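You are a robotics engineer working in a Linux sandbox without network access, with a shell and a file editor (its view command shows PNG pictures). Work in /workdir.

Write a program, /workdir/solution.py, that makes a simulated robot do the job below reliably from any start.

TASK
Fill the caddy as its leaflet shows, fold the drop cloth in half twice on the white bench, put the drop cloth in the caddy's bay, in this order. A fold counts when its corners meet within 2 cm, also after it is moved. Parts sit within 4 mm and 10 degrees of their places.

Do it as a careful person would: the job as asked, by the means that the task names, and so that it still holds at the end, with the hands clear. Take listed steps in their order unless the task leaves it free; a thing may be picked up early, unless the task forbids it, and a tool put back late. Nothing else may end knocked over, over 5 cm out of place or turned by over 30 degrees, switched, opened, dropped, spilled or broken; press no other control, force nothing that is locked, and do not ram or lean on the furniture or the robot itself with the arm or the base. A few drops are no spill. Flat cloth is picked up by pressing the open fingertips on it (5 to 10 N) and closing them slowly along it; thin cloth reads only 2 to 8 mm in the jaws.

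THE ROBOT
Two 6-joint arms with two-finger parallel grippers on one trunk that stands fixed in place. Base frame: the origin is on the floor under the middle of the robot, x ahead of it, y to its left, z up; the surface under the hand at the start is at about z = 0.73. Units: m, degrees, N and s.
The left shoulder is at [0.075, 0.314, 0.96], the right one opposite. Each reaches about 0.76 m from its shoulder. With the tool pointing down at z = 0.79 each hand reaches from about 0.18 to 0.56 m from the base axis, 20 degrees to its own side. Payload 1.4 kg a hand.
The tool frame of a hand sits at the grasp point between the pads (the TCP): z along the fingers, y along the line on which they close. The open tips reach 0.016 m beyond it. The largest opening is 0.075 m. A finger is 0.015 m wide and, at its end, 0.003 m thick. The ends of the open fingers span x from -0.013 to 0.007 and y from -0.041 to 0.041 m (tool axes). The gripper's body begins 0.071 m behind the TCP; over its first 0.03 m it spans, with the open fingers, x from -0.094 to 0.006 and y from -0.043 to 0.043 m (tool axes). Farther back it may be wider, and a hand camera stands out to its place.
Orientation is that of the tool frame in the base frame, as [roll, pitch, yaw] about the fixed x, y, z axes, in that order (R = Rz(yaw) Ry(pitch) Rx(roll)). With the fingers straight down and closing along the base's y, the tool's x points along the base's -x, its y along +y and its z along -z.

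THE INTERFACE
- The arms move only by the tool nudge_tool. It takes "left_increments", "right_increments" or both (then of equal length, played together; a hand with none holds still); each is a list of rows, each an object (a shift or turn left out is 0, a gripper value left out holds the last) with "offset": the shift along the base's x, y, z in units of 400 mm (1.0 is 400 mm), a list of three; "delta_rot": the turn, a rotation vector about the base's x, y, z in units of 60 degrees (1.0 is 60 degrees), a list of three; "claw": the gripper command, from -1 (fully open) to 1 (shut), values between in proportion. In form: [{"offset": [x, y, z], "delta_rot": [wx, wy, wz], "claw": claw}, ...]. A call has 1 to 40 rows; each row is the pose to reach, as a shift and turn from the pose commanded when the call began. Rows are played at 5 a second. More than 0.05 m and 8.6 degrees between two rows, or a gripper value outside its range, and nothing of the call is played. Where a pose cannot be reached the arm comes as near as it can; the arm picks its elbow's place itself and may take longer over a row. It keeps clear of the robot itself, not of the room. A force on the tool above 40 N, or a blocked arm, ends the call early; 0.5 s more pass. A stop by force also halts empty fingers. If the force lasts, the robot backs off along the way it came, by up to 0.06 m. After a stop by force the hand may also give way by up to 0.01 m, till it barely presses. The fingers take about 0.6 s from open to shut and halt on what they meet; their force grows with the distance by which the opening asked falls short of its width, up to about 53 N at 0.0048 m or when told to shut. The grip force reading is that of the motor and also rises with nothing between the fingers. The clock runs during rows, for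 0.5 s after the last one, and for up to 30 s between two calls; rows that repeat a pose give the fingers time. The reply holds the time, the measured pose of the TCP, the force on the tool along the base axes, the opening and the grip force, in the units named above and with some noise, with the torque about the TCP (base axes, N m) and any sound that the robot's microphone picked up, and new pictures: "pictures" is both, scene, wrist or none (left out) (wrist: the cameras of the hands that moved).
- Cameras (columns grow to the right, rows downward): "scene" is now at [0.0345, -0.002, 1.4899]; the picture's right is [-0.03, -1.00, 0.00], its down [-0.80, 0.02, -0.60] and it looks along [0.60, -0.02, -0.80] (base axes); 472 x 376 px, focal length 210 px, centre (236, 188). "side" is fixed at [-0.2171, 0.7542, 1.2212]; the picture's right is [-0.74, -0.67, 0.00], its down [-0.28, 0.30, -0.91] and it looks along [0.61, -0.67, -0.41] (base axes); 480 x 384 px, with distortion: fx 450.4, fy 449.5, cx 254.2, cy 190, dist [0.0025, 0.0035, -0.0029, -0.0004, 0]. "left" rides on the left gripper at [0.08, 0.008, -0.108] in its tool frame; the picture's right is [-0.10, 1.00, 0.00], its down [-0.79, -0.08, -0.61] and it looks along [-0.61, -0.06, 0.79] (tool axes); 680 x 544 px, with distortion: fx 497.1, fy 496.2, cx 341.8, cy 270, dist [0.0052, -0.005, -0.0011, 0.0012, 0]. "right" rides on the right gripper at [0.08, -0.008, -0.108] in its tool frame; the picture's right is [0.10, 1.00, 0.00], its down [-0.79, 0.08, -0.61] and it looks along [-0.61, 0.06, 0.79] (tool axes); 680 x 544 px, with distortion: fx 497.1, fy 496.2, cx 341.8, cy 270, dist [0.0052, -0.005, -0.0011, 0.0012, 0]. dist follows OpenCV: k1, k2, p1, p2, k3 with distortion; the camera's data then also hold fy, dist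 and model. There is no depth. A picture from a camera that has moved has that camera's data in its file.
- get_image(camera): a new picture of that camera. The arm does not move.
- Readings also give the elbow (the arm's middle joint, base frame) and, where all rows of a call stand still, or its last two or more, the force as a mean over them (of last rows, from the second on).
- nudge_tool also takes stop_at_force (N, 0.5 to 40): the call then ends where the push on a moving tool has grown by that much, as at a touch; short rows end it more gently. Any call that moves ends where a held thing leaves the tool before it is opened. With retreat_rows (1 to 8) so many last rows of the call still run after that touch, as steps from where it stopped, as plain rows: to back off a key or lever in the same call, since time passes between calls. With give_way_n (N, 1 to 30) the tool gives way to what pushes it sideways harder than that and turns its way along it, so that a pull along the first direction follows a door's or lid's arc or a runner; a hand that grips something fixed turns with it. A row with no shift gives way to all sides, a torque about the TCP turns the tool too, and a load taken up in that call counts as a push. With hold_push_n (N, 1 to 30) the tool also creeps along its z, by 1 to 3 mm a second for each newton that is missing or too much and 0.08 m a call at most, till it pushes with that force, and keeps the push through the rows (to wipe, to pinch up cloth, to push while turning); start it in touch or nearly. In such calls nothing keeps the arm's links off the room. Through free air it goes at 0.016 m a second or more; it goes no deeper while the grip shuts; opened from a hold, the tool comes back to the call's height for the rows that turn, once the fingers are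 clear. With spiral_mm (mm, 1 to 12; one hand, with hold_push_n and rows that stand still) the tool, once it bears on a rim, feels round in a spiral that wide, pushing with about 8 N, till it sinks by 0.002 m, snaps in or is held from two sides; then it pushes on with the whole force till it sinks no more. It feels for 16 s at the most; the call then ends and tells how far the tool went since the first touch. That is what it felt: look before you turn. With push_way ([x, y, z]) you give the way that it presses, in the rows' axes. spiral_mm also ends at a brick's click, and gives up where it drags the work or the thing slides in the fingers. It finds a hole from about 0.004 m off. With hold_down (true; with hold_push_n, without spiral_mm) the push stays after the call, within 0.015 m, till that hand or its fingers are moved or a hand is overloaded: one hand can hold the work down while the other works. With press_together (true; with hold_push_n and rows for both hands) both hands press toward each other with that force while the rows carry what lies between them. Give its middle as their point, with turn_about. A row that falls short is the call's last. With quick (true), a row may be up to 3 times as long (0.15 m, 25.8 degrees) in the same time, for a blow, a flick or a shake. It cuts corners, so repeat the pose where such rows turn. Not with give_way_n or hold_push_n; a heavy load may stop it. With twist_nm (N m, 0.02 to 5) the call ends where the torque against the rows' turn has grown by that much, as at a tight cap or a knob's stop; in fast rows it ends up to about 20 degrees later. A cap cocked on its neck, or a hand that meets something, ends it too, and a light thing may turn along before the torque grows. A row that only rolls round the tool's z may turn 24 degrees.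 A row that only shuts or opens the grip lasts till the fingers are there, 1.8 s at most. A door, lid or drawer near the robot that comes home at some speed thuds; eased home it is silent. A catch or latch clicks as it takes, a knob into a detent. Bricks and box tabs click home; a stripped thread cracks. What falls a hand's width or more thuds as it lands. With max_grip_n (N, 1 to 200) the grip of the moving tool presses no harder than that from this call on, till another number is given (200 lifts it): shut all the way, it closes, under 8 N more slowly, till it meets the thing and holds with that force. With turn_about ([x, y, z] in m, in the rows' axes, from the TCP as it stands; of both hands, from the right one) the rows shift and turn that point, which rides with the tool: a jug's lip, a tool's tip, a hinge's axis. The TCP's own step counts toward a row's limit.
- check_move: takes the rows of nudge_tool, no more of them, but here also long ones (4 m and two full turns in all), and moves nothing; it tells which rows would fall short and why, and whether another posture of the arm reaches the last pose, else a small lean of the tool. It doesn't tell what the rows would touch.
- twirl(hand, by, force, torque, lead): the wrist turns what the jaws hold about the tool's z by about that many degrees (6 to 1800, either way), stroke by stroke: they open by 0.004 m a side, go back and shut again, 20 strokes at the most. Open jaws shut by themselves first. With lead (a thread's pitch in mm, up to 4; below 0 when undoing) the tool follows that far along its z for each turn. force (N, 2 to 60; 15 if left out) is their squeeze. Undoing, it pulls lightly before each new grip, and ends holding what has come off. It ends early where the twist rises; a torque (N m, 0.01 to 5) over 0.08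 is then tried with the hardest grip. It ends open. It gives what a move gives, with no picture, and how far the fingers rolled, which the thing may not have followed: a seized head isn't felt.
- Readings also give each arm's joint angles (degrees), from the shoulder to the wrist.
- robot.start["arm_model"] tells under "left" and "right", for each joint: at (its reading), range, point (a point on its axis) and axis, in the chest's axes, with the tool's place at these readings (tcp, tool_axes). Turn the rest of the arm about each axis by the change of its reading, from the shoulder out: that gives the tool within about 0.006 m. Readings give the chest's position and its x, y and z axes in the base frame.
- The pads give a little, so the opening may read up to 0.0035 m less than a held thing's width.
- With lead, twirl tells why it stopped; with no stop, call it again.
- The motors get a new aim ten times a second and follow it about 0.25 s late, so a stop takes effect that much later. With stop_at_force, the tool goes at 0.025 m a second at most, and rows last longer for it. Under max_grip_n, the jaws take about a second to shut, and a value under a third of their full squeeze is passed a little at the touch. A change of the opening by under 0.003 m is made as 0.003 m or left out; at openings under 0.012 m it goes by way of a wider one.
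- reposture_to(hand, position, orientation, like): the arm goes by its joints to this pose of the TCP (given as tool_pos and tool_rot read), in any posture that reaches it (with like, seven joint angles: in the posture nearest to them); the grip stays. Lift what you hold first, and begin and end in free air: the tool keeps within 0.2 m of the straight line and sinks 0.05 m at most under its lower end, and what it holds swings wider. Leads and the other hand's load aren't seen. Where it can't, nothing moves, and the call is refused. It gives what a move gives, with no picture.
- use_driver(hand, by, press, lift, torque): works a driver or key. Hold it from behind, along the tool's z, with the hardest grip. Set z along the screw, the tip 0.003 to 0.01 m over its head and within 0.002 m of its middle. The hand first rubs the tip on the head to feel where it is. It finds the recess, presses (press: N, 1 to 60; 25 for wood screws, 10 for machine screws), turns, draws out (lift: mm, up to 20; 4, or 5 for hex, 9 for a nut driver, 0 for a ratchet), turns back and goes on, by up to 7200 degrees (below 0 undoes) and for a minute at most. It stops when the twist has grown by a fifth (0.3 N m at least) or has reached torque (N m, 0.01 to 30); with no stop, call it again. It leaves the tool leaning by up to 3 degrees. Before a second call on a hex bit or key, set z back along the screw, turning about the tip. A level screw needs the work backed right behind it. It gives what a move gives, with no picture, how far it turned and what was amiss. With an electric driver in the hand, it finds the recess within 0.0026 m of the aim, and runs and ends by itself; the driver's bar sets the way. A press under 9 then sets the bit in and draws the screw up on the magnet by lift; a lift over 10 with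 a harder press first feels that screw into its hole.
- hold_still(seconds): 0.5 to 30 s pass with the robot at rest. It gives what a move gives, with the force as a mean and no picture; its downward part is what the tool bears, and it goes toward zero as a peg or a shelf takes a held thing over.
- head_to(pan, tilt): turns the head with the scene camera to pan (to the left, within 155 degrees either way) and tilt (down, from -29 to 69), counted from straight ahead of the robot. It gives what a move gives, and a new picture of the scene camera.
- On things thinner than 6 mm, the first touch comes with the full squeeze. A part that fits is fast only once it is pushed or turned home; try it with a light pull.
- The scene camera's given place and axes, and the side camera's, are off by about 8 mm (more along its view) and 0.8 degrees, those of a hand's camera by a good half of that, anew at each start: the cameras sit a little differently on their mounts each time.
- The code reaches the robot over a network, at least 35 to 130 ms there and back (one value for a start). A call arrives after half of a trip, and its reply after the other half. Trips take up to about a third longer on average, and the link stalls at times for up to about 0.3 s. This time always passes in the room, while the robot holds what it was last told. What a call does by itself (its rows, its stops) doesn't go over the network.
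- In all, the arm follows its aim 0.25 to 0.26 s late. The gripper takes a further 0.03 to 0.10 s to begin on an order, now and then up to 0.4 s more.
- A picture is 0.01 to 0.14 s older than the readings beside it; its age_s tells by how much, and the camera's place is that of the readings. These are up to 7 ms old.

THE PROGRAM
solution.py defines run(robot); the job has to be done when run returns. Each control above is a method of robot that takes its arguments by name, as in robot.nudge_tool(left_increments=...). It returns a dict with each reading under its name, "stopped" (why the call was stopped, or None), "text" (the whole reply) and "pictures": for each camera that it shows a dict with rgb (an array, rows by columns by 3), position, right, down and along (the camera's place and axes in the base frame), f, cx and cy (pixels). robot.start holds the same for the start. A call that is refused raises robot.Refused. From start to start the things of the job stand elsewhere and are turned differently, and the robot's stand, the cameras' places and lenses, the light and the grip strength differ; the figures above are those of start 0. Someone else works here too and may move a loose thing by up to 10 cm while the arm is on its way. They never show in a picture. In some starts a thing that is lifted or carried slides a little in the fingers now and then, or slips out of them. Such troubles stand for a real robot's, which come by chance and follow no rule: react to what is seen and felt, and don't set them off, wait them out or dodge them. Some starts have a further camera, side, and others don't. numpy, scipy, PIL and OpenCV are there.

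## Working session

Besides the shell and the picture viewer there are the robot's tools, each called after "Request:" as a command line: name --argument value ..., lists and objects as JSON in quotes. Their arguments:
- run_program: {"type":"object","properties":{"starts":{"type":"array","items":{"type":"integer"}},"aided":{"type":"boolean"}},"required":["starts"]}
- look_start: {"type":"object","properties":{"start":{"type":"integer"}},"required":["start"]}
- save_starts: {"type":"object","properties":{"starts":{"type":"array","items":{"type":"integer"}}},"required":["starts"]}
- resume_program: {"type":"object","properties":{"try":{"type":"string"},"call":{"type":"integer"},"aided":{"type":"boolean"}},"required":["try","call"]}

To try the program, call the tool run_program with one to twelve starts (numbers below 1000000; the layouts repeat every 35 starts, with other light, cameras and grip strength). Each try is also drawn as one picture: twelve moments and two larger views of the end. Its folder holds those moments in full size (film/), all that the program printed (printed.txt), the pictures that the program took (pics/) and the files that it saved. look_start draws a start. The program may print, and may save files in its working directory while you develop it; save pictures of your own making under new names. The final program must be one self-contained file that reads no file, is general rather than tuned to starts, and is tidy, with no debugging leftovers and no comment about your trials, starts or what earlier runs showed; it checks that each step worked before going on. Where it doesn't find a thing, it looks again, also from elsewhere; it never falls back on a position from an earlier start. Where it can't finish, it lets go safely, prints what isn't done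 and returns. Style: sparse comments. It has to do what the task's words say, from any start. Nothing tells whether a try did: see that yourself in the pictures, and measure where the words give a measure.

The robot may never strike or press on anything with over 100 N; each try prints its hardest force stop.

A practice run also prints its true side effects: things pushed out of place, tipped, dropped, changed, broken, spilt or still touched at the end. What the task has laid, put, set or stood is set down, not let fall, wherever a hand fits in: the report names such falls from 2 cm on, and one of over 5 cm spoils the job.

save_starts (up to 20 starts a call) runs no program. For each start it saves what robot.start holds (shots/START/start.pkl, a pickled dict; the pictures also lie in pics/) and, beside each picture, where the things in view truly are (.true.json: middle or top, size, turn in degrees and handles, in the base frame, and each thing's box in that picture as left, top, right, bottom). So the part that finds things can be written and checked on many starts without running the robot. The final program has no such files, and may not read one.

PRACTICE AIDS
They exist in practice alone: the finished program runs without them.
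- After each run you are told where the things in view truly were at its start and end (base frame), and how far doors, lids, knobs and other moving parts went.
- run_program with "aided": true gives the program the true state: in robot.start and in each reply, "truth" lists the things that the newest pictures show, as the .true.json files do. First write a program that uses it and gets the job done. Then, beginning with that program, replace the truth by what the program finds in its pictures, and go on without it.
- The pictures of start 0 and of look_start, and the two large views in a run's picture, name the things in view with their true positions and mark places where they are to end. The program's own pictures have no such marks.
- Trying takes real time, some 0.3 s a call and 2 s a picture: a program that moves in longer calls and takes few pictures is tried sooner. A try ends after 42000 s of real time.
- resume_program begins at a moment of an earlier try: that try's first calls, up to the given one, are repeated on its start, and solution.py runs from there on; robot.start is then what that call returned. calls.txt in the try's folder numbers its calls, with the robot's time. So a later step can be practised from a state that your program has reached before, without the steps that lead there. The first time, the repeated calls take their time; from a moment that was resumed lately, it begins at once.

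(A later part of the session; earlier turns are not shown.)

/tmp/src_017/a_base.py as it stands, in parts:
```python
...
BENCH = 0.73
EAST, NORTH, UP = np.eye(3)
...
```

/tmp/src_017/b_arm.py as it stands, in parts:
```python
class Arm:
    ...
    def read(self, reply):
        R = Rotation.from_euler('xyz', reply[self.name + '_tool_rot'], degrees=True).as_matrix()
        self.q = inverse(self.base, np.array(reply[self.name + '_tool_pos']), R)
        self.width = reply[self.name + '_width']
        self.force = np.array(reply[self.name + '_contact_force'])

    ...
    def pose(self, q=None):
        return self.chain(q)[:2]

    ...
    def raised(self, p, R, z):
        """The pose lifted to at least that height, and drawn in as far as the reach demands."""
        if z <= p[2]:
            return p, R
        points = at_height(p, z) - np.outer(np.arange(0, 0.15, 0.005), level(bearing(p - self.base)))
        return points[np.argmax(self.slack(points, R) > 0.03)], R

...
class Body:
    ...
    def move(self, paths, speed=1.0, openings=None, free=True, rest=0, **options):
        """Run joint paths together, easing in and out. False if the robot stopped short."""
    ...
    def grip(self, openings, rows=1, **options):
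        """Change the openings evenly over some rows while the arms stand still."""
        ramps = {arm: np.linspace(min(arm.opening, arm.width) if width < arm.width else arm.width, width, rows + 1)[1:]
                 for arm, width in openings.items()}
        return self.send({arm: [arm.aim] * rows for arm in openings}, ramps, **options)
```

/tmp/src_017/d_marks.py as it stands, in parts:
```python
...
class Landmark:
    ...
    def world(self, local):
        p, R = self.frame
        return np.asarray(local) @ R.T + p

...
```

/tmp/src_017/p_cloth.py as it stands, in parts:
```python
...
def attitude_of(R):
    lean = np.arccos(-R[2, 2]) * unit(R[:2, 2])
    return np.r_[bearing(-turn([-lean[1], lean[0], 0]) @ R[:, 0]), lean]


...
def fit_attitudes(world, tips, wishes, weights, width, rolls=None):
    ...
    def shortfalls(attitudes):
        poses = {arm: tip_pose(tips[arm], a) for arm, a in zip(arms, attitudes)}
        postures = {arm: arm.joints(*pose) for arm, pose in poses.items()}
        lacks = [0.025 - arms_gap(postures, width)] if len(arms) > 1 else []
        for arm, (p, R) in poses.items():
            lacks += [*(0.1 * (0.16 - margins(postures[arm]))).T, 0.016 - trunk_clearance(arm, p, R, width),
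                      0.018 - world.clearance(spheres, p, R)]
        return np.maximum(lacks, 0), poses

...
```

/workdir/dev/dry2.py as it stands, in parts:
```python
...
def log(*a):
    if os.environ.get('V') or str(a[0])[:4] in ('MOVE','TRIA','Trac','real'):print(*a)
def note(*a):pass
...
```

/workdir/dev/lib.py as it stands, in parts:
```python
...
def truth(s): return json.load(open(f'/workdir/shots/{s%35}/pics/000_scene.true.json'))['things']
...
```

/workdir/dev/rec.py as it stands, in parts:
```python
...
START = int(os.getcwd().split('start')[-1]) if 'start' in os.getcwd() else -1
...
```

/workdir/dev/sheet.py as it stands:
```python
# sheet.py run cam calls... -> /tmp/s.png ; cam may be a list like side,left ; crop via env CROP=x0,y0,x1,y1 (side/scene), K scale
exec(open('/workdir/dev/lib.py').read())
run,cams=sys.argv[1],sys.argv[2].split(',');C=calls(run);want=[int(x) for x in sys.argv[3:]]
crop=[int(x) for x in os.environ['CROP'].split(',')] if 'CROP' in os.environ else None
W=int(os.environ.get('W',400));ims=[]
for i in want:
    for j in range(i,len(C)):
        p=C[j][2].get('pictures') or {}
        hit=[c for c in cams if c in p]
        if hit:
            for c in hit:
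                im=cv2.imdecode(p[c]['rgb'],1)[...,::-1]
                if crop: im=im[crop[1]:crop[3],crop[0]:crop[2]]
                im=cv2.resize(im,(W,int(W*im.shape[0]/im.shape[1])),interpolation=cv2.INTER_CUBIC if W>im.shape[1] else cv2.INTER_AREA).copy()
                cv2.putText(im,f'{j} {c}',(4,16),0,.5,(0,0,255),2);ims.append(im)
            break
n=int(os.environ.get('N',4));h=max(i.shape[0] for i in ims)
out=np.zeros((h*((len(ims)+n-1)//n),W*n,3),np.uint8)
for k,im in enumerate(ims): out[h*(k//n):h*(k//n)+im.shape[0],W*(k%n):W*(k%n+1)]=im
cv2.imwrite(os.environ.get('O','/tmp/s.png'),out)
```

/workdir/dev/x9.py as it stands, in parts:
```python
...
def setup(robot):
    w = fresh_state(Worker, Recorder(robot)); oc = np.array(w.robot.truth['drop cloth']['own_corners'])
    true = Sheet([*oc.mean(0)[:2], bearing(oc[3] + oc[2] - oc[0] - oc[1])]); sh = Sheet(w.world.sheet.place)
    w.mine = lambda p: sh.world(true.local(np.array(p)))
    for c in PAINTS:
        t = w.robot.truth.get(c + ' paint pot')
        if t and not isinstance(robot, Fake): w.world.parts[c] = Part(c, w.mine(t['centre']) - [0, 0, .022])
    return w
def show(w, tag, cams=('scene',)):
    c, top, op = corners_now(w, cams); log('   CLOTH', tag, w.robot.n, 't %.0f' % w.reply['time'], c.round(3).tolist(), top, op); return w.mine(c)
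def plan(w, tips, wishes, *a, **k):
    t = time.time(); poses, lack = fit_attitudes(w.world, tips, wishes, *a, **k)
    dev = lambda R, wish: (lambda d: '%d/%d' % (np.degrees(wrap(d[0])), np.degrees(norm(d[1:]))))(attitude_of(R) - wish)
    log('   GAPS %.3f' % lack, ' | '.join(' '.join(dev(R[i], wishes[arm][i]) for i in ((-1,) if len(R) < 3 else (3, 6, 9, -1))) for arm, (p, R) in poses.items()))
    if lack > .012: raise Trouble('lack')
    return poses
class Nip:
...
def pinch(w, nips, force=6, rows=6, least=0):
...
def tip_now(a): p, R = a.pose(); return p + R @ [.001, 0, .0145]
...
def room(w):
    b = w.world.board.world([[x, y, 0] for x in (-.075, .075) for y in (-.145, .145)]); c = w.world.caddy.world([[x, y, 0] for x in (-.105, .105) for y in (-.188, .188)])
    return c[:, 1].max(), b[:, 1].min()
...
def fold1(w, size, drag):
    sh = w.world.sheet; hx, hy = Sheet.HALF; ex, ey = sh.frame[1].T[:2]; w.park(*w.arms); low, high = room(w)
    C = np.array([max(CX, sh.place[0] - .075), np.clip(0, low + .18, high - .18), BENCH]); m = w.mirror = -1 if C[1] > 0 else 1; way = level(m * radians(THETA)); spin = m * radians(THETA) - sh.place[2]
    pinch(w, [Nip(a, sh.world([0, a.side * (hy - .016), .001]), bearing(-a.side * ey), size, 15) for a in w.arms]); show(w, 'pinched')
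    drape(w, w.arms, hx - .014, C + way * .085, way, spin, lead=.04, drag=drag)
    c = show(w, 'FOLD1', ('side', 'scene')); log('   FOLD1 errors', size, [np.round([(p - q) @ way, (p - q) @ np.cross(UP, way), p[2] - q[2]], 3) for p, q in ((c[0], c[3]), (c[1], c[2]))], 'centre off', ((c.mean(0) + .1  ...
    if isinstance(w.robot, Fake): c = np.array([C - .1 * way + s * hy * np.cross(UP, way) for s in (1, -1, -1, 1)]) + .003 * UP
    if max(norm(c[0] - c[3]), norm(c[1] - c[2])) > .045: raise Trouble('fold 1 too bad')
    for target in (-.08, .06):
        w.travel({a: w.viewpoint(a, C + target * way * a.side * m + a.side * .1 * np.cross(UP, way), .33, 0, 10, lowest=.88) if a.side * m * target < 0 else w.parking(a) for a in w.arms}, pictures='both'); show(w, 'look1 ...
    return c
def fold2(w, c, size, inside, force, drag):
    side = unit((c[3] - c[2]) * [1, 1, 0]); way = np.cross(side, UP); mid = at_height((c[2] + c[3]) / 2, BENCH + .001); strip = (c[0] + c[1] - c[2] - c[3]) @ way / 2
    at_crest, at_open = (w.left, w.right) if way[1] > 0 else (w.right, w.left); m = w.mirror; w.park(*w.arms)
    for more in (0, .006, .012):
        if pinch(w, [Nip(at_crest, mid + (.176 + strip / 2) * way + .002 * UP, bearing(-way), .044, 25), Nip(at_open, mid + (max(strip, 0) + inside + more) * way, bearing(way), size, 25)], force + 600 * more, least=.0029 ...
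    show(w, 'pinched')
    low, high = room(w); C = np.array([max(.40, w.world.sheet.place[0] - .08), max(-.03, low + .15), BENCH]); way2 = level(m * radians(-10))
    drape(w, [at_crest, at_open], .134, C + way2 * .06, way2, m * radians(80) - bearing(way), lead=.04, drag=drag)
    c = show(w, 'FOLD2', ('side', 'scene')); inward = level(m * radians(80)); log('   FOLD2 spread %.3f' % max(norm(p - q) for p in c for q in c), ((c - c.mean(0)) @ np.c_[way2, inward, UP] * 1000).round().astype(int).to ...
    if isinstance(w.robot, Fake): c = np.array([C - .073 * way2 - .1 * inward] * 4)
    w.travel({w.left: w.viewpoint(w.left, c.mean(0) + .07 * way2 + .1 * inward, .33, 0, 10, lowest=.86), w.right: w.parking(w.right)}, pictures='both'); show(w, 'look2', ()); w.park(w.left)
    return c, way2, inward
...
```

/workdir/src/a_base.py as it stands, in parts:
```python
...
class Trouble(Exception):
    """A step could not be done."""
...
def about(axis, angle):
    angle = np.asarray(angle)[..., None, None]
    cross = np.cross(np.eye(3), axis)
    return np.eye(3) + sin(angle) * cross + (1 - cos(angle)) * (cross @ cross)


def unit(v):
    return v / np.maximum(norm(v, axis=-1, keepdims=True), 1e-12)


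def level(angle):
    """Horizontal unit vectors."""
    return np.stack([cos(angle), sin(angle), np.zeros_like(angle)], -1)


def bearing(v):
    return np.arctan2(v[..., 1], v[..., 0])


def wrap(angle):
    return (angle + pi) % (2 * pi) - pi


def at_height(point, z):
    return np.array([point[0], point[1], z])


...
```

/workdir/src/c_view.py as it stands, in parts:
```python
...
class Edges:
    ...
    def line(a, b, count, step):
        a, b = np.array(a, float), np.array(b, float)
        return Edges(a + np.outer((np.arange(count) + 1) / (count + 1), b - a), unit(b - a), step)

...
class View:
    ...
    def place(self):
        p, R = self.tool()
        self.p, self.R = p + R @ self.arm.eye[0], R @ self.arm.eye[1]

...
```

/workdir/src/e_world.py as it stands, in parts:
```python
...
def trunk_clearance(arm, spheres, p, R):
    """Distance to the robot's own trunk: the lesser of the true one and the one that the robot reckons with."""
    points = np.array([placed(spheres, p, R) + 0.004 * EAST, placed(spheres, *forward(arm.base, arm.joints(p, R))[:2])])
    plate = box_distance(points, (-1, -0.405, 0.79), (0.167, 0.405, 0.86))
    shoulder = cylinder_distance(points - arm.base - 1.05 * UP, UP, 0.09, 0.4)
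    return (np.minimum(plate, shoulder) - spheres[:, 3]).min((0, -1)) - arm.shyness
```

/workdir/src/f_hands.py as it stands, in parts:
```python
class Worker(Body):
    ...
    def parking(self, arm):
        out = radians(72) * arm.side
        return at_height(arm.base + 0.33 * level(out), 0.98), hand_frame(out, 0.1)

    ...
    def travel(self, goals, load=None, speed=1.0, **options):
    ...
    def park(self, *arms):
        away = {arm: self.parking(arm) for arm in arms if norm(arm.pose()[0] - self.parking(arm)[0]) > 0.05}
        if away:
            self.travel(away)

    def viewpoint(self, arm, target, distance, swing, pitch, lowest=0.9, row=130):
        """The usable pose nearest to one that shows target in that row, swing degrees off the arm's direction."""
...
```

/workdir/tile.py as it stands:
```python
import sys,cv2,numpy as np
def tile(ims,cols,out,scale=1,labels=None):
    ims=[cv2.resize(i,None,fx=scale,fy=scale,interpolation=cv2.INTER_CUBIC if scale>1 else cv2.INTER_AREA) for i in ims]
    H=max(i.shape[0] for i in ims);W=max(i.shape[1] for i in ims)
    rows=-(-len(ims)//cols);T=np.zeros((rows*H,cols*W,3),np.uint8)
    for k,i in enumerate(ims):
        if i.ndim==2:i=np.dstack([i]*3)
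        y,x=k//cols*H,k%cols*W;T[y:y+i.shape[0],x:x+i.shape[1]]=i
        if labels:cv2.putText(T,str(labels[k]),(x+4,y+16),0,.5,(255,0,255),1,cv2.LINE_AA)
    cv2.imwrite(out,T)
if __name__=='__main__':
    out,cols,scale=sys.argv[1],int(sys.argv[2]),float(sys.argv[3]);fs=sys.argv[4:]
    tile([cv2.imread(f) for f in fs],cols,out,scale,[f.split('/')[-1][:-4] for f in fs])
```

```bash
cd /workdir; ls runs | awk -F_ '{print $1}' | uniq -c | tr '\n' ' '; echo; for s in 1 2 3 5 6 7 9 12 13 16; do echo "== $s"; grep -E "eased|FOLD|Trouble" runs/013_start$s/log.txt | sed -e 's/array//g' | cut -c1-190 | grep -v "CLOTH FOLD1" | sed -n '3,12p' | sed -E 's/p \[[^]]*\] pitch [0-9.]+ F \[[^]]*\]//'; done; cat dev/lib.py
```

```text
      1 002       3 003       2 004      12 005       1 006       5 007       8 008       1 009       8 010       8 011      10 012      10 013       4 014      12 015      12 016      12 017 
== 1
   FOLD1 errors 0.042 [([-0.006,  0.001,  0.002]), ([-0.008,  0.001,  0.001])] centre off [ 0.01 -0.01]
36 eased left  w 0.0032 g 55.1 stop None
36 eased right  w 0.0032 g 45.5 stop None
   CLOTH FOLD2 49 t 105 [[0.308, -0.123, 0.734], [0.33, -0.131, 0.731], [0.313, -0.119, 0.731], [0.31, -0.117, 0.732]] 0.758 0.26
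   FOLD2 spread 0.024 [[-7, -2, 2], [16, -6, -1], [-3, 3, -1], [-6, 4, 0]] off [-0.065 -0.1  ]
62 eased right  w 0.0035 g 54.9 stop None
77 eased right  w 0.0045 g 15.5 stop None
== 2
   FOLD1 errors 0.042 [([-0.004, -0.001,  0.002]), ([-0.004, -0.   ,  0.002])] centre off [ 0.004 -0.005]
68 eased left  w 0.0031 g 57.3 stop None
68 eased right  w 0.0095 g 51.2 stop None
   CLOTH FOLD2 81 t 149 [[0.319, -0.121, 0.731], [0.318, -0.112, 0.731], [0.357, 0.01, 0.731], [0.283, 0.026, 0.731]] 0.767 0.31
   FOLD2 spread 0.151 [[13, -71, 0], [10, -62, 0], [27, 65, 0], [-49, 68, 0]] off [-0.072 -0.029]
    if max(norm(p - q) for p in c for q in c) > .05: raise Trouble('fold 2 too bad')
<run_path>.Trouble: fold 2 too bad
== 3
   FOLD1 errors 0.042 [([-0.005,  0.002,  0.002]), ([-0.005,  0.003,  0.001])] centre off [ 0.01  -0.007]
34 eased left  w 0.0031 g 58.6 stop None
34 eased right  w 0.0026 g 57.5 stop None
   CLOTH FOLD2 47 t 104 [[0.327, -0.122, 0.734], [0.36, -0.133, 0.731], [0.335, -0.116, 0.731], [0.331, -0.118, 0.732]] 0.757 0.26
   FOLD2 spread 0.035 [[-11, -2, 2], [23, -7, -1], [-4, 6, -1], [-8, 3, 0]] off [-0.061 -0.098]
60 eased right  w 0.0000 g 44.5 stop None
74 eased right  w 0.0031 g 16.3 stop None
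== 5
   FOLD1 errors 0.042 [([-0.007,  0.001,  0.002]), ([-0.004,  0.   ,  0.002])] centre off [0.008 0.008]
36 eased right  w 0.0020 g 51.8 stop None
36 eased left  w 0.0053 g 8.0 stop None
   CLOTH FOLD2 49 t 102 [[0.325, 0.108, 0.731], [0.3, 0.093, 0.735], [0.301, 0.093, 0.733], [0.303, 0.087, 0.731]] 0.751 0.28
   FOLD2 spread 0.030 [[20, -9, -1], [-8, 1, 3], [-7, 1, 1], [-6, 7, -1]] off [-0.066 -0.097]
60 eased right  w 0.0017 g 44.2 stop None
75 eased right  w 0.0036 g 10.0 stop None
== 6
   FOLD1 errors 0.038 [([-0.005,  0.005,  0.001]), ([-0.016,  0.006, -0.001])] centre off [ 0.01 -0.01]
51 eased left  w 0.0060 g 6.3 stop None
51 eased right  w 0.0032 g 57.1 stop None
   CLOTH FOLD2 64 t 128 [[0.327, -0.126, 0.731], [0.359, -0.145, 0.731], [0.348, -0.134, 0.731], [0.333, -0.119, 0.731]] 0.751 0.28
   FOLD2 spread 0.037 [[-15, 2, 0], [19, -11, 0], [7, -2, 0], [-11, 10, 0]] off [-0.055 -0.112]
76 eased right  w 0.0032 g 12.0 stop None
89 eased right  w 0.0034 g 56.5 stop None
== 7
   FOLD1 errors 0.042 [([-0.003,  0.002,  0.002]), ([-0.008,  0.003,  0.   ])] centre off [ 0.006 -0.006]
37 eased left  w 0.0032 g 57.7 stop None
37 eased right  w 0.0035 g 36.9 stop None
   CLOTH FOLD2 50 t 98 [[0.31, -0.137, 0.734], [0.338, -0.15, 0.733], [0.316, -0.135, 0.731], [0.311, -0.133, 0.732]] 0.753 0.27
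   FOLD2 spread 0.032 [[-9, 0, 2], [21, -7, 1], [-3, 3, -1], [-9, 4, 0]] off [-0.066 -0.11 ]
62 eased right  w 0.0032 g 16.8 stop None
== 9
   FOLD1 errors 0.042 [([-0.007,  0.004,  0.002]), ([-0.013,  0.004,  0.002])] centre off [ 0.01  -0.008]
50 eased left  w 0.0029 g 58.8 stop None
50 eased right  w 0.0074 g 39.1 stop None
   CLOTH FOLD2 63 t 115 [[0.319, -0.112, 0.731], [0.34, -0.102, 0.731], [0.337, -0.005, 0.731], [0.343, 0.071, 0.732]] 0.765 0.31
   FOLD2 spread 0.185 [[-3, -77, 0], [16, -63, 0], [-3, 32, 0], [-10, 108, 1]] off [-0.066 -0.02 ]
    if max(norm(p - q) for p in c for q in c) > .05: raise Trouble('fold 2 too bad')
<run_path>.Trouble: fold 2 too bad
== 12
   FOLD1 errors 0.042 [([-0.006, -0.001,  0.002]), ([-0.004, -0.001,  0.002])] centre off [ 0.027 -0.029]
35 eased left  w 0.0032 g 41.8 stop None
35 eased right  w 0.0040 g 52.7 stop None
   CLOTH FOLD2 48 t 96 [[0.302, -0.112, 0.734], [0.321, -0.12, 0.731], [0.309, -0.113, 0.731], [0.304, -0.109, 0.731]] 0.75 0.27
   FOLD2 spread 0.021 [[-7, 0, 2], [13, -4, -1], [0, 0, -1], [-6, 4, -1]] off [-0.067 -0.096]
59 eased right  w 0.0028 g 7.5 stop None
73 eased right  w 0.0046 g 15.5 stop None
== 13
   FOLD1 errors 0.042 [([-0.004,  0.003,  0.002]), ([-0.005,  0.003,  0.001])] centre off [0.009 0.008]
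60 eased right  w 0.0075 g 20.0 stop None
60 eased left  w 0.0020 g 42.5 stop None
   CLOTH FOLD2 73 t 131 [[0.338, 0.154, 0.731], [0.324, 0.155, 0.731], [0.318, 0.072, 0.731], [0.356, 0.087, 0.731]] 0.766 0.27
   FOLD2 spread 0.084 [[10, -36, 0], [-3, -39, 0], [-24, 41, 0], [16, 33, 0]] off [-0.061 -0.064]
    if max(norm(p - q) for p in c for q in c) > .05: raise Trouble('fold 2 too bad')
<run_path>.Trouble: fold 2 too bad
== 16
   FOLD1 errors 0.042 [([-0.008, -0.001,  0.002]), ([-0.004,  0.   ,  0.001])] centre off [ 0.032 -0.037]
35 eased left  w 0.0020 g 55.1 stop None
35 eased right  w 0.0035 g 49.8 stop None
   CLOTH FOLD2 48 t 97 [[0.315, -0.141, 0.734], [0.32, -0.129, 0.731], [0.306, -0.122, 0.731], [0.303, -0.123, 0.732]] 0.755 0.27
   FOLD2 spread 0.022 [[6, -11, 2], [9, 1, -1], [-6, 6, -1], [-9, 4, 0]] off [-0.059 -0.101]
61 eased right  w 0.0088 g 27.2 stop None
import sys,glob,pickle,json,os,time
sys.path[:0]=['/workdir']
from tile import tile
for _f in sorted(glob.glob('/workdir/src/*.py')): exec(compile(open(_f).read(),_f,'exec'))
np.set_printoptions(precision=4,suppress=True,linewidth=170)
def bgr(a): return np.ascontiguousarray(np.clip(a,0,255).astype(np.uint8)[...,::-1])
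def shot(s): return pickle.load(open(f'/workdir/shots/{s}/start.pkl','rb'))
def truth(s): return json.load(open(f'/workdir/shots/{s%35}/pics/000_scene.true.json'))['things']
def dots(v,uv,col=(255,0,255),r=1,k=1):
    for u in np.reshape(uv,(-1,2)):
        if np.abs(u).max()<5000: cv2.circle(v,(int(((u[0]+.5)*k-.5)*16),int(((u[1]+.5)*k-.5)*16)),int(16*r),col,-1,cv2.LINE_AA,4)
def rect(view,o,ex,ey,nx,ny):
    i,j=np.meshgrid(np.arange(nx),np.arange(ny))
    v,s=view.sample(view.project(np.asarray(o)+i[...,None]*np.asarray(ex)+j[...,None]*np.asarray(ey)));return v,s
def calls(run,pics=True):
    d=glob.glob(f'/workdir/runs/{run}')[0];out=[]
    with open(d+'/calls.pkl','rb') as f:
        while True:
            try:out.append(pickle.load(f))
            except (EOFError,pickle.UnpicklingError):break
    return out
def decode(r):
    r=dict(r)
    if r.get('pictures'):r['pictures']={c:{**p,'rgb':cv2.imdecode(p['rgb'],1)} for c,p in r['pictures'].items()}
    return r
class EndOfLog(BaseException):pass
class Replay:
    class Refused(Exception):pass
    def __init__(s,run):s.c=calls(run);s.start=decode(s.c[0][2]);s.n=0;s.truth={};s._truth(s.start)
    def _truth(s,r):
        t=r.get('truth') or []
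        if isinstance(t,dict):t=t.get('things',[])
        if t:s.fresh=t
        for x in t:s.truth[x['name']]=x
    def __getattr__(s,name):
        if name.startswith('_'):raise AttributeError(name)
        def call(**k):
            s.n+=1
            if s.n>=len(s.c) or s.c[s.n][0]!=name:raise EndOfLog(f'{s.n} wanted {name}')
            s._truth(s.c[s.n][2]);return decode(s.c[s.n][2])
        return call
def log(*a):print(*a)
def true_marks(s):
    T={t['name']:t for t in truth(s)};oc=np.array(T['drop cloth']['own_corners']);c=T['paint caddy'];b=T['brown project board']
    return Caddy([*c['centre'][:2],radians(c['yaw'])]),Board([*b['centre'][:2],radians(b['yaw'])]),Sheet([*oc.mean(0)[:2],bearing(oc[3]+oc[2]-oc[0]-oc[1])])
def gauge(world,s):
    "p,R taking true coordinates to the program's"
    A=np.array([m.frame[0] for m in true_marks(s)[:2]]);B=np.array([world.caddy.frame[0],world.board.frame[0]])
    R=about(UP,bearing(B[1]-B[0])-bearing(A[1]-A[0]));return B[1]-R@A[1],R
def surveyed(run):
    w=Worker(Replay(run));w.world=w.overview();views=w.survey();return w,views
def saved(s):
    "world, views, true parts of a stored survey"
    d=pickle.load(open(f'/workdir/v/sv{s}.pkl','rb'));views=[]
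    for e in d['views']:
        v=View.__new__(View);v.__dict__.update(e);v.image=v.image.astype(np.float32);v.blurs={};v.name=v.arm;views.append(v)
    p,R=d['gauge'];T={}
    for t in d['truth']:
        if 'pot' in t['name']:T[t['name'].split()[0]]=(R@np.array(t['centre'])+p,t['tilt'],t['yaw'])
    return World(*(k(p) for k,p in zip((Caddy,Board,Sheet),d['marks']))),views,T
def crop_part(P,f,size=200,what=None):
    v=P.view;uv=v.project(f.middle);r=(f.length*.55+.012)*497/norm(v.p-f.middle);M=np.array([[2*r/size,0,uv[0]-r],[0,2*r/size,uv[1]-r]])
    src=bgr(v.image) if what is None else bgr(np.repeat(what[...,None],3,2)*255)
    im=cv2.warpAffine(src,M,(size,size),flags=cv2.WARP_INVERSE_MAP|cv2.INTER_CUBIC)
    pts,_,fa=(POT if f.is_pot else BRUSH).contour(f.foot[None],f.axis[None],v.p);dots(im,(v.project(pts[0][fa[0]])-uv+r)*size/2/r,r=.8);return im
def arms_of(run):
    d=pickle.load(open(glob.glob(f'/workdir/runs/{run}')[0]+'/state.pkl','rb'));arms={}
    for s in d['arms']:
        a=Arm.__new__(Arm);a.__dict__.update({'tilt':np.array([-.002*s['side'],.015,0]),'attempt':None,'failures':[],'shyness':0,**s});arms[a.name]=a
    w=World(*(k(p) for k,p in zip((Caddy,Board,Sheet),d['marks'])));w.arms=tuple(arms.values());return arms,w
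def view_of(c,n,arms,cam=None):
    r=decode(c[n][2]);cam=cam or next(iter(r['pictures']));a=arms[cam];a.read(r);return View(r['pictures'][cam],a).hide_gripper()
def arms_from(s):
    d=pickle.load(open(f'/workdir/states/s{s}.pkl','rb'));arms={}
    for x in d['arms']:
        a=Arm.__new__(Arm);a.__dict__.update({'tilt':np.array([-.002*x['side'],.015,0]),'attempt':None,'failures':[],'shyness':0,**x});arms[a.name]=a
    w=World(*(k(p) for k,p in zip((Caddy,Board,Sheet),d['marks'])));w.arms=tuple(arms.values());return arms,w
```

```bash
cd /workdir
sed -n 1,80p runs/013_start1/log.txt | cut -c1-210
```

```text
   GAPS 0.000 0/0 | 0/0
7 over left p [0.3946 0.1211 0.7516] pitch 14.7 F [-3.9  3.1  1.4] w 0.0419 g 0.1 stop None
7 over right p [ 0.3984 -0.1489  0.7524] pitch 15.2 F [ 0.6 -0.4  3. ] w 0.0419 g 0.0 stop None
   goal [array([0.3973, 0.1191, 0.7467]), array([ 0.3984, -0.1489,  0.7467])] [0.042, 0.042]
8 touched left p [0.3986 0.1185 0.7495] pitch 15.0 F [-4.8  2.8  7.1] w 0.0422 g 0.2 stop None
8 touched right p [ 0.3978 -0.1495  0.7468] pitch 15.0 F [-2.  -1.3  5.6] w 0.0419 g 0.0 stop None
9 pressed left p [0.3984 0.12   0.7488] pitch 14.8 F [-0.1  0.3  8.7] w 0.0419 g 0.0 stop None
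9 pressed right p [ 0.3971 -0.1498  0.7463] pitch 14.9 F [-1.5  0.2  8.7] w 0.0419 g 0.0 stop None
10 closed left p [0.3974 0.1201 0.7489] pitch 14.7 F [ 0.4 -0.2  8.8] w 0.0022 g 54.3 stop None
10 closed right p [ 0.3966 -0.1503  0.7461] pitch 14.7 F [-1.2 -0.7  8.5] w 0.0022 g 55.2 stop None
11 eased left p [0.398  0.1197 0.7498] pitch 14.7 F [-1.7  0.5  2.2] w 0.0022 g 55.1 stop None
11 eased right p [ 0.3975 -0.1498  0.7472] pitch 14.8 F [-0.4 -1.   2.2] w 0.0022 g 55.0 stop None
   CLOTH pinched 12 t 24 [[0.214, 0.127, 0.732], [0.217, -0.171, 0.731], [0.573, -0.17, 0.731], [0.573, 0.128, 0.731]] 0.747 0.91
   GAPS 0.000 0/0 0/0 0/0 0/0 | -2/5 -10/12 -7/6 -2/31
13 arc 4 left p [0.4002 0.1206 0.9516] pitch 14.6 F [ 0.   0.5 -2.8] w 0.0022 g 54.7 stop None
13 arc 4 right p [ 0.3956 -0.1488  0.9524] pitch 11.4 F [ 0.4 -0.8 -3.3] w 0.0022 g 55.7 stop None
   CLOTH arc 14 t 29 [[0.383, 0.126, 0.749], [0.38, -0.172, 0.755], [0.382, -0.171, 0.755], [0.393, 0.124, 0.75]] 0.953 0.07
15 arc 7 left p [ 0.2067 -0.0375  0.9539] pitch 14.7 F [-0.6  5.5 -1.6] w 0.0022 g 54.3 stop None
15 arc 7 right p [ 0.416  -0.2027  0.9556] pitch 3.8 F [-5.2 -2.  -1.5] w 0.0022 g 54.9 stop None
   CLOTH arc 16 t 34 [[0.194, -0.043, 0.748], [0.427, -0.227, 0.762], [0.427, -0.225, 0.762], [0.198, -0.041, 0.749]] 0.96 0.07
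17 arc 9 left p [ 0.2325 -0.0097  0.9174] pitch 15.5 F [ 1.6 -6.4  0.7] w 0.0022 g 55.1 stop None
17 arc 9 right p [ 0.4426 -0.1711  0.914 ] pitch 6.5 F [-5.5 -3.5 -2. ] w 0.0022 g 54.5 stop None
   CLOTH arc 18 t 36 [[0.196, -0.039, 0.731], [0.44, -0.209, 0.731], [0.444, -0.203, 0.731], [0.207, -0.022, 0.731]] 0.917 0.13
19 arc 13 left p [0.3572 0.1515 0.7527] pitch 24.5 F [-4.7  0.4  2.5] w 0.0022 g 54.9 stop None
19 arc 13 right p [ 0.5632 -0.0223  0.7622] pitch 15.7 F [-3.2 -1.7  3.3] w 0.0022 g 54.8 stop None
   CLOTH arc 20 t 41 [[0.231, 0.0, 0.733], [0.472, -0.177, 0.733], [0.478, -0.171, 0.732], [0.236, 0.003, 0.731]] 0.76 0.5
   CLOTH FOLD1 24 t 45 [[0.231, -0.001, 0.733], [0.472, -0.177, 0.733], [0.478, -0.171, 0.732], [0.236, 0.003, 0.731]] 0.747 0.52
   FOLD1 errors 0.042 [array([-0.006,  0.001,  0.002]), array([-0.008,  0.001,  0.001])] centre off [ 0.01 -0.01]
   CLOTH look1 25 t 53 [[0.231, -0.001, 0.733], [0.472, -0.177, 0.733], [0.478, -0.171, 0.732], [0.236, 0.003, 0.731]] 0.747 0.52
   CLOTH look1 26 t 58 [[0.231, -0.001, 0.733], [0.472, -0.177, 0.733], [0.478, -0.171, 0.732], [0.236, 0.003, 0.731]] 0.747 0.52
   GAPS 0.000 0/0 | 0/0
32 over left p [0.4629 0.0667 0.7542] pitch 25.1 F [0.2 0.5 0.7] w 0.0442 g 0.0 stop None
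32 over right p [ 0.3672 -0.0675  0.7528] pitch 25.1 F [-0.2 -1.4  1.8] w 0.0442 g 0.1 stop None
   goal [array([0.4637, 0.066 , 0.7489]), array([ 0.368 , -0.0682,  0.7469])] [0.044, 0.044]
33 touched left p [0.4651 0.0653 0.7502] pitch 25.0 F [0.  0.5 4.6] w 0.0442 g 0.0 stop None
33 touched right p [ 0.369  -0.0685  0.7491] pitch 25.3 F [-1.7 -1.5  7.8] w 0.0442 g 0.1 stop None
34 pressed left p [0.4653 0.0671 0.7484] pitch 24.7 F [ 2.7 -0.9 12.8] w 0.0442 g 0.0 stop None
34 pressed right p [ 0.3679 -0.0694  0.7482] pitch 24.9 F [-0.1  2.1 11.3] w 0.0442 g 0.1 stop None
35 closed left p [0.4637 0.0678 0.7482] pitch 24.6 F [ 1.9 -1.3 13.5] w 0.0032 g 54.8 stop None
35 closed right p [ 0.3685 -0.0702  0.7483] pitch 24.8 F [-0.6  0.6 12.3] w 0.0032 g 45.8 stop None
36 eased left p [0.464  0.0671 0.7508] pitch 24.9 F [ 4.4 -1.7  3.8] w 0.0032 g 55.1 stop None
36 eased right p [ 0.37   -0.0688  0.7499] pitch 25.3 F [-1. -1.  1.] w 0.0032 g 45.5 stop None
   CLOTH pinched 37 t 81 [[0.245, -0.014, 0.733], [0.46, -0.166, 0.733], [0.464, -0.163, 0.732], [0.248, -0.012, 0.731]] 0.749 0.47
   GAPS 0.000 0/1 0/1 -1/2 -4/4 | 0/0 0/0 0/0 0/0
38 arc 4 left p [0.4606 0.0716 0.8967] pitch 25.1 F [-0.6 -0.8 -2.4] w 0.0032 g 55.3 stop None
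38 arc 4 right p [ 0.3715 -0.0682  0.9031] pitch 25.4 F [-0.7  0.7 -3.8] w 0.0032 g 45.8 stop None
   CLOTH arc 39 t 87 [[0.338, -0.093, 0.757], [0.355, -0.103, 0.761], [0.355, -0.095, 0.753], [0.346, -0.089, 0.752]] 0.9 0.06
40 arc 7 left p [0.278  0.0721 0.9089] pitch 25.4 F [ 4.8 -2.8  0.2] w 0.0029 g 55.3 stop None
40 arc 7 right p [ 0.2514 -0.087   0.9079] pitch 25.7 F [ 4.4  2.6 -0.2] w 0.0029 g 45.6 stop None
   CLOTH arc 41 t 90 [[0.225, -0.116, 0.762], [0.254, -0.12, 0.765], [0.252, -0.112, 0.757], [0.244, -0.111, 0.757]] 0.906 0.06
42 arc 9 left p [0.3146 0.067  0.8608] pitch 23.9 F [-4.1  3.2  0.4] w 0.0029 g 54.9 stop None
42 arc 9 right p [ 0.2879 -0.0946  0.8583] pitch 25.1 F [-4.6 -1.4  0. ] w 0.0029 g 45.6 stop None
   CLOTH arc 43 t 93 [[0.24, -0.118, 0.733], [0.275, -0.123, 0.731], [0.248, -0.111, 0.731], [0.243, -0.109, 0.731]] 0.857 0.12
44 arc 13 left p [0.4811 0.0389 0.7617] pitch 27.7 F [-8.8  4.4  1.9] w 0.0029 g 55.1 stop None
44 arc 13 right p [ 0.4535 -0.1225  0.758 ] pitch 31.7 F [-8.  -1.2  1.4] w 0.0029 g 44.1 stop None
   CLOTH arc 45 t 96 [[0.308, -0.124, 0.734], [0.33, -0.131, 0.731], [0.313, -0.119, 0.731], [0.31, -0.118, 0.732]] 0.758 0.25
   CLOTH FOLD2 49 t 105 [[0.308, -0.123, 0.734], [0.33, -0.131, 0.731], [0.313, -0.119, 0.731], [0.31, -0.117, 0.732]] 0.758 0.26
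   FOLD2 spread 0.024 [[-7, -2, 2], [16, -6, -1], [-3, 3, -1], [-6, 4, 0]] off [-0.065 -0.1  ]
   CLOTH look2 50 t 111 [[0.308, -0.123, 0.734], [0.33, -0.131, 0.731], [0.313, -0.119, 0.731], [0.31, -0.117, 0.732]] 0.758 0.26
   CLOTH packet 53 t 121 [[0.308, -0.123, 0.734], [0.33, -0.131, 0.731], [0.313, -0.119, 0.731], [0.31, -0.117, 0.732]] 0.758 0.26
   GAPS 0.000 0/0
58 over right p [ 0.329  -0.1079  0.7533] pitch 4.8 F [-0.6  1.   2.1] w 0.0698 g 0.0 stop None
   goal [array([ 0.3313, -0.1069,  0.748 ])] [0.07]
59 touched right p [ 0.3305 -0.1077  0.7471] pitch 4.9 F [-0.7  0.   7.7] w 0.0698 g 0.1 stop None
60 pressed right p [ 0.3297 -0.108   0.7467] pitch 4.7 F [ 1.4  1.4 10.8] w 0.0698 g 0.0 stop None
61 closed right p [ 0.3463 -0.0938  0.7471] pitch 3.0 F [-3.1 -5.6 13.7] w 0.0035 g 54.9 stop None
62 eased right p [ 0.3469 -0.0939  0.7487] pitch 3.1 F [ 0.4 -0.1  2.5] w 0.0035 g 54.9 stop None
   CLOTH pinched 63 t 135 [[0.342, -0.096, 0.738], [0.328, -0.13, 0.737], [0.346, -0.099, 0.734], [0.339, -0.093, 0.735]] 0.761 0.24
64 lifted right p [ 0.3482 -0.0929  0.7874] pitch 3.3 F [ 0.7 -1.1 -4. ] w 0.0035 g 55.2 stop None
   CLOTH lifted 65 t 137 [[0.342, -0.095, 0.776], [0.325, -0.134, 0.737], [0.347, -0.098, 0.772], [0.34, -0.092, 0.774]] 0.797 0.24
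   HELD (0.058, 6, 5) [46.  7. 42. 44.]
   CLOTH back 69 t 142 [[0.302, -0.127, 0.744], [0.318, -0.138, 0.737], [0.318, -0.117, 0.747], [0.302, -0.121, 0.743]] 0.758 0.26
   BACK [[-7, 6, 14], [-3, -13, 7], [11, 2, 17], [-3, 10, 13]]
   GAPS 0.000 0/0
73 over right p [ 0.3385 -0.1181  0.7571] pitch 10.2 F [ 4.   1.4 -2.4] w 0.0717 g 0.1 stop None
   goal [array([ 0.3377, -0.119 ,  0.751 ])] [0.072]
74 touched right p [ 0.3358 -0.1188  0.7501] pitch 9.7 F [-0.5 -1.8  7.9] w 0.0717 g 0.1 stop None
75 pressed right p [ 0.335  -0.1209  0.7491] pitch 9.2 F [ 1.   0.5 13.7] w 0.0714 g 0.0 stop None
76 closed right p [ 0.3427 -0.1133  0.7463] pitch 5.1 F [-3.5 -5.9 20.4] w 0.0045 g 16.9 stop None
77 eased right p [ 0.3439 -0.1133  0.7484] pitch 5.3 F [ 1.4 -0.5  3.4] w 0.0045 g 15.5 stop None
```

```bash
cd /workdir; OMP_NUM_THREADS=1 W=520 N=3 python dev/sheet.py 013_start1 left,right 21 22 33 36 48 51 && python - <<'E'
import cv2;print(cv2.imread('/tmp/s.png').shape)
E
```

```text
(1664, 1560, 3)
```

```bash
cd /workdir; OMP_NUM_THREADS=1 W=460 N=3 python dev/sheet.py 013_start1 left 32 36 38 44 48 50
```

```text
(no output)
```

View /tmp/s.png

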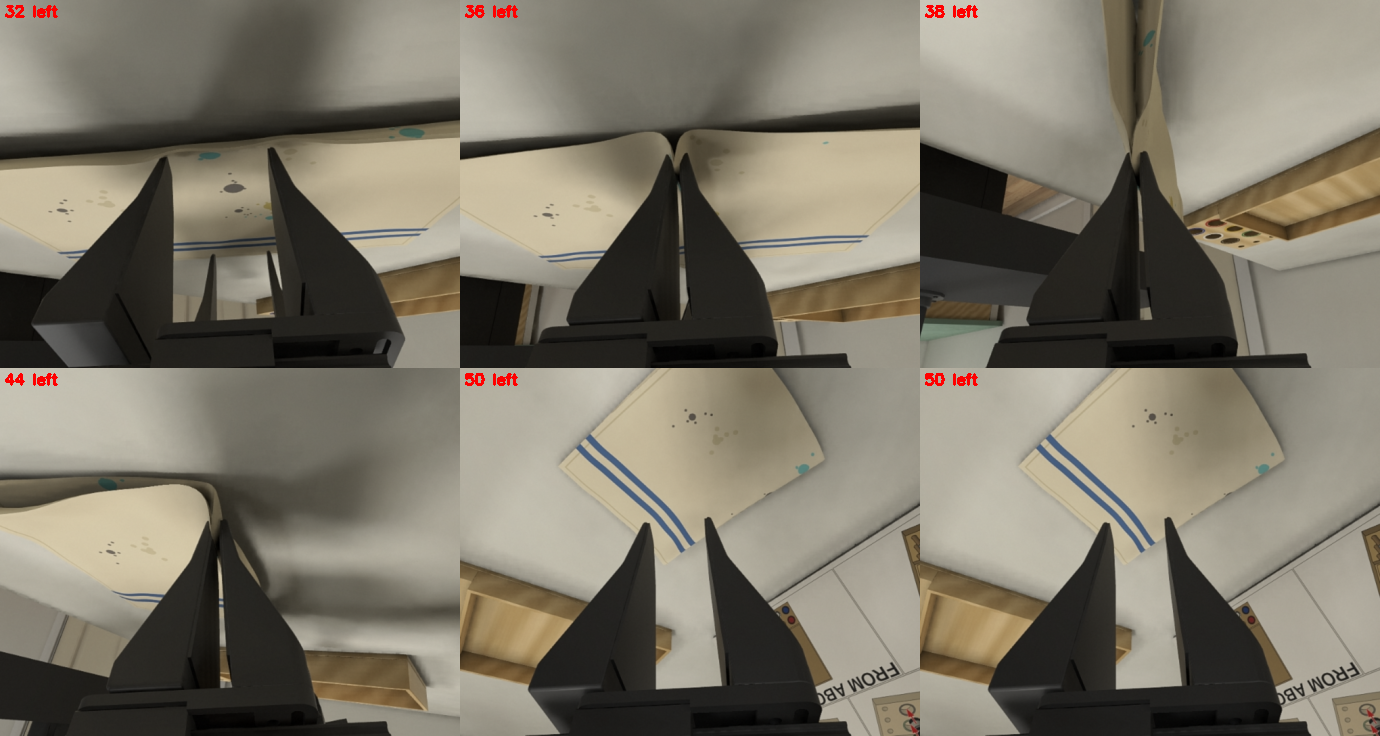

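```bash
cd /workdir; python - <<'E'
s=open('src/p_cloth.py').read()
s=s.replace("0.016 - trunk_clearance(arm, p, R, width),","0.016 - trunk_clearance(arm, spheres, p, R),")
open('src/p_cloth.py','w').write(s)
x=open('dev/x9.py').read()
head=x[:x.index('def fold2(')]
head=head.replace("""    for target in (-.08, .06):
        w.travel({a: w.viewpoint(a, C + target * way * a.side * m + a.side * .1 * np.cross(UP, way), .33, 0, 10, lowest=.88) if a.side * m * target < 0 else w.parking(a) for a in w.arms}, pictures='both'); show(w, 'look1', ())
""","")
open('dev/xb.py','w').write(head)
E
cat > dev/x10.py <<'E'
exec(open('/workdir/dev/xb.py').read())
def rel(c, way): return ((c - c.mean(0)) @ np.c_[way, np.cross(UP, way), UP] * 1000).round().astype(int).tolist()
def spread(c): return round(1000 * max(norm(p - q) for p in c for q in c))
def say(w, tag, way, cams=('side',)):
    c = show(w, tag, cams if 'side' in w.robot.start['pictures'] else ('scene',)); log('   >>', tag, spread(c), str(rel(c, way)).replace(' ', ''), 'z %d' % (1000 * (c[:, 2].min() - BENCH))); return c
def heading_now(a): now = attitude_of(a.pose()[1]); radial = bearing(tip_now(a) - a.base); now[0] = radial + wrap(now[0] - radial); return now
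def follow(w, a, tips, wishes, stages, firm=()):
    tips = np.array([tip_now(a)] + tips); wishes = np.array([heading_now(a)] + wishes); weights = np.full((len(tips), 3), .5); weights[:, 0] = 1; weights[0] = 10
    for k in firm: weights[k] = 2, 1, 1
    p, R = plan(w, {a: tips}, {a: wishes}, weights, 0.)[a]; first = 1
    for last, speed, tag in stages:
        w.move({a: a.line(list(zip(p[first:last + 1], R[first:last + 1])))}, speed, rest=3 * (tag == 'hang'), pictures='wrist' if tag in ('hang', 'laid') else 'none'); first = last + 1; note(w, tag, a); yield tag
def place_for(w, a):
    low, high = room(w); return np.array([max(.44, w.world.sheet.place[0] - .04), np.clip(-.02 * -a.side, low + .13, max(high - .15, low + .13)), BENCH]), level(a.side * radians(125))
def cycle(w, a, hang, lean, drag, heading=None, name=''):
    centre, way = place_for(w, a); K = centre - way * (.1235 + max(drag, 0)); now = heading_now(a); here = tip_now(a); top = BENCH + hang + .025; radial = bearing(centre - a.base)
    if heading is None: heading = min((radial + wrap(bearing(way) + s * pi / 2 - radial) for s in (1, -1)), key=lambda h: abs(h - now[0]) + abs(h - radial))
    att = lambda deg: np.r_[heading, -radians(deg) * way[:2]]; mix = lambda t: now + t * (att(min(lean, 30)) - now); under = at_height(w.mine(np.array(w.robot.truth['drop cloth']['own_corners'])).mean(0), 0) if not isinstance(w.robot, Fake) else K
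    low = .010 + .0008 * max(lean - 40, 0); end = at_height(K + way * (hang + drag), BENCH + low); bent = at_height(K + .025 * way, BENCH + hang - .02)
    over = here + .6 * (under - here)
    tips = [at_height(here + t * (over - here), max(here[2], here[2] + t * (top - here[2]))) for t in (.33, .66, 1)] + [at_height(over + t * (K - over), top) for t in (.5, 1)] + [at_height(K, BENCH + hang + .008), bent] + [bent + t * (end - bent) for t in (.25, .5, .75, 1)]
    wishes = [now] * 3 + [mix(.5), mix(1), mix(1), mix(1)] + [att(min(lean, 30) + t * (lean - min(lean, 30))) for t in (.25, .5, .9, 1)]
    for tag in follow(w, a, tips, wishes, ((5, .55, 'hang'), (8, .3, 'touch'), (11, .35, 'laid')), (5, 11)):
        c = say(w, f'{name} L{lean} d{int(1000 * drag)} {tag}', way)
        if tag == 'hang' and a.width < .0007: raise Trouble('lost')
    log('   >> lean got %d' % np.degrees(-attitude_of(a.pose()[1])[1:] @ way[:2]), 'K moved', round(1000 * ((c.mean(0) - K) @ way)), 'len', round(1000 * ((tip_now(a) - c.mean(0)) @ way)))
    return way
def let_go(w, a, way):
    w.grip({a: .02}, 2); p, R = a.pose(); out = p - .03 * R[:, 2] + .008 * way
    w.move({a: a.line([a.raised(out, R, out[2] + dz) for dz in (.001, .05)])}, .4, pictures='wrist'); return say(w, 'FREE', way, ('side', 'scene'))
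def fold2(w, c, both, reach, lean):
    side = unit((c[3] - c[2]) * [1, 1, 0]); way = np.cross(side, UP); mid = at_height((c[2] + c[3]) / 2, BENCH + .001); strip = (c[0] + c[1] - c[2] - c[3]) @ way / 2
    a, b = (w.left, w.right) if way[1] > 0 else (w.right, w.left); w.park(*w.arms)
    nips = [Nip(a, mid + (reach + strip / 2) * way + .002 * UP, bearing(-way), .044, lean)] + [Nip(b, mid + (max(strip, 0) + .018) * way, bearing(way), .044, 25)] * both
    pinch(w, nips, 10); show(w, 'pinched'); log('   >> widths', [n.a.width for n in nips], 'both', both, 'reach', reach)
    hang = np.hypot(reach - .002, .135)
    if both:
        w.move({n.a: n.a.line([n.a.raised(*n.a.pose(), z) for z in (.8, .85, .91)]) for n in nips}, .5, pictures='wrist'); say(w, 'two hands', way)
        p, R = a.pose(); pb, Rb = b.pose(); M = about(side, -np.sign(np.cross(side, -way)[2]) * radians(35)); top = a.raised(p, R, .99)[0]
        w.move({a: a.line([(top, R)]), b: b.line([(top + .97 * M @ (pb - p), Rb)])}, .5); w.grip({b: .03}, 2); pb, Rb = b.pose()
        w.move({b: b.line([(pb - .03 * Rb[:, 2] - .03 * way, Rb)])}, .5, pictures='wrist'); say(w, 'B off', side); w.park(b)
    else:
        p, R = a.pose(); w.move({a: a.line([a.raised(p - t * way, R, z) for t, z in ((0, .8), (.02, .86), (.06, .93), (.1, .99))])}, .5, rest=3, pictures='wrist'); say(w, 'one hand', side)
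    return a, hang
def regrip(w, c, way, length, inside, outside, force, tilt):
    a = w.right; w.park(w.left); C = at_height(c.mean(0) + way * length, BENCH + .0005); radial = bearing(C - a.base)
    w.travel({a: w.viewpoint(a, C - .08 * way, .3, 0, 0, lowest=.84)}, pictures='wrist'); show(w, 'packet', ())
    heading = min((radial + wrap(bearing(way) + s * pi / 2 - radial) for s in (1, -1)), key=lambda h: abs(h - radial))
    n = Nip(a, C - inside * way, heading, inside + outside, 0, -way, tilt); pinch(w, [n], force, 7); say(w, f'regrip {inside} {outside} {force} {tilt} w {a.width}', way, ('scene',))
    centre, way2 = place_for(w, a); h = n.heading + wrap(bearing(way2) - bearing(way)); radial = bearing(centre - a.base)
    return a, .243 - inside, radial + wrap(h - radial)
LAYS = [(0, -.01), (0, .03), (45, .03), (70, .03)]
PLANS = {1: (1, .182, 30), 2: (0, .182, 30), 3: (1, .187, 40), 5: (0, .187, 25), 6: (1, .176, 25), 7: (0, .176, 40), 9: (1, .187, 25), 12: (0, .187, 40), 13: (1, .182, 40), 16: (0, .182, 25)}
GRIPS = [(.03, .012, 4, 8), (.04, .012, 4, 8), (.022, .012, 4, 8), (.035, .015, 7, 4), (.05, .012, 4, 8)]
def run(robot):
    w = setup(robot); t0 = time.time(); w.robot.head_to(pan=0, tilt=60); k = list(PLANS).index(START)
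    try:
        a, hang = fold2(w, fold1(w, .042, .03), *PLANS[START])
        for lean, drag in LAYS[k % 2:]: way = cycle(w, a, hang, lean, drag)
        c = let_go(w, a, way)
        for g in (GRIPS[k % 5], GRIPS[(k + 2) % 5]):
            if isinstance(robot, Fake): c = np.array([place_for(w, a)[0] - .1235 * way] * 4)
            a, hang, heading = regrip(w, c, way, .24, *g)
            way = cycle(w, a, hang, 20, .02, heading, 're'); c = let_go(w, a, way)
    except Exception: log(traceback.format_exc()); print('ERR')
    log('real %.0f sim %.0f' % (time.time() - t0, w.reply['time']))
E
cat dev/dry2.py
```

```text
# dry run of a fill driver with an ideal robot and blind vision: dry2.py driver start...
exec(open('/workdir/dev/lib.py').read());exec(open('/workdir/dev/fake.py').read());exec(open('/workdir/dev/rec.py').read());exec(open(f'/workdir/dev/{sys.argv[1]}.py').read())
Arm.learn=lambda *a:None
def log(*a):
    if os.environ.get('V') or str(a[0])[:4] in ('MOVE','TRIA','Trac','real'):print(*a)
def note(*a):pass
Fake.floor=lambda *a:0
def pic(self,arm):
    v=copy(V0);v.arm=arm;v.q=arm.q;v.play=np.zeros(6);v.width=arm.width;v.place();return v
V0=saved(3)[1][0];Worker.picture=pic
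fs,fh,fp=find_seat,find_held,find_part
def find_seat(n,v,W,h):return W.seat(n),1
def find_held(held,p):return copy(held),1
Filler.notice=lambda *a:True
Filler.glance=lambda self,arm:type('T',(),{'view':self.picture(arm)})
adv=Filler.advance;cur=[0]
def advance(self,n):
    cur[0]=n
    for a in self.arms:a.lag[:]=[0,1e-5]
    return adv(self,n)
Filler.advance=advance;g=Fake.nudge_tool
def nudge(self,**k):
    r=g(self,**k)
    for h in ('left','right'):
        if r[h+'_width']<.004:r[h+'_width']=.028 if cur[0] in PAINTS else .013
    return r
Fake.nudge_tool=nudge
for START in map(int,sys.argv[2:]):
    print('--',START);run(Fake(START))
```

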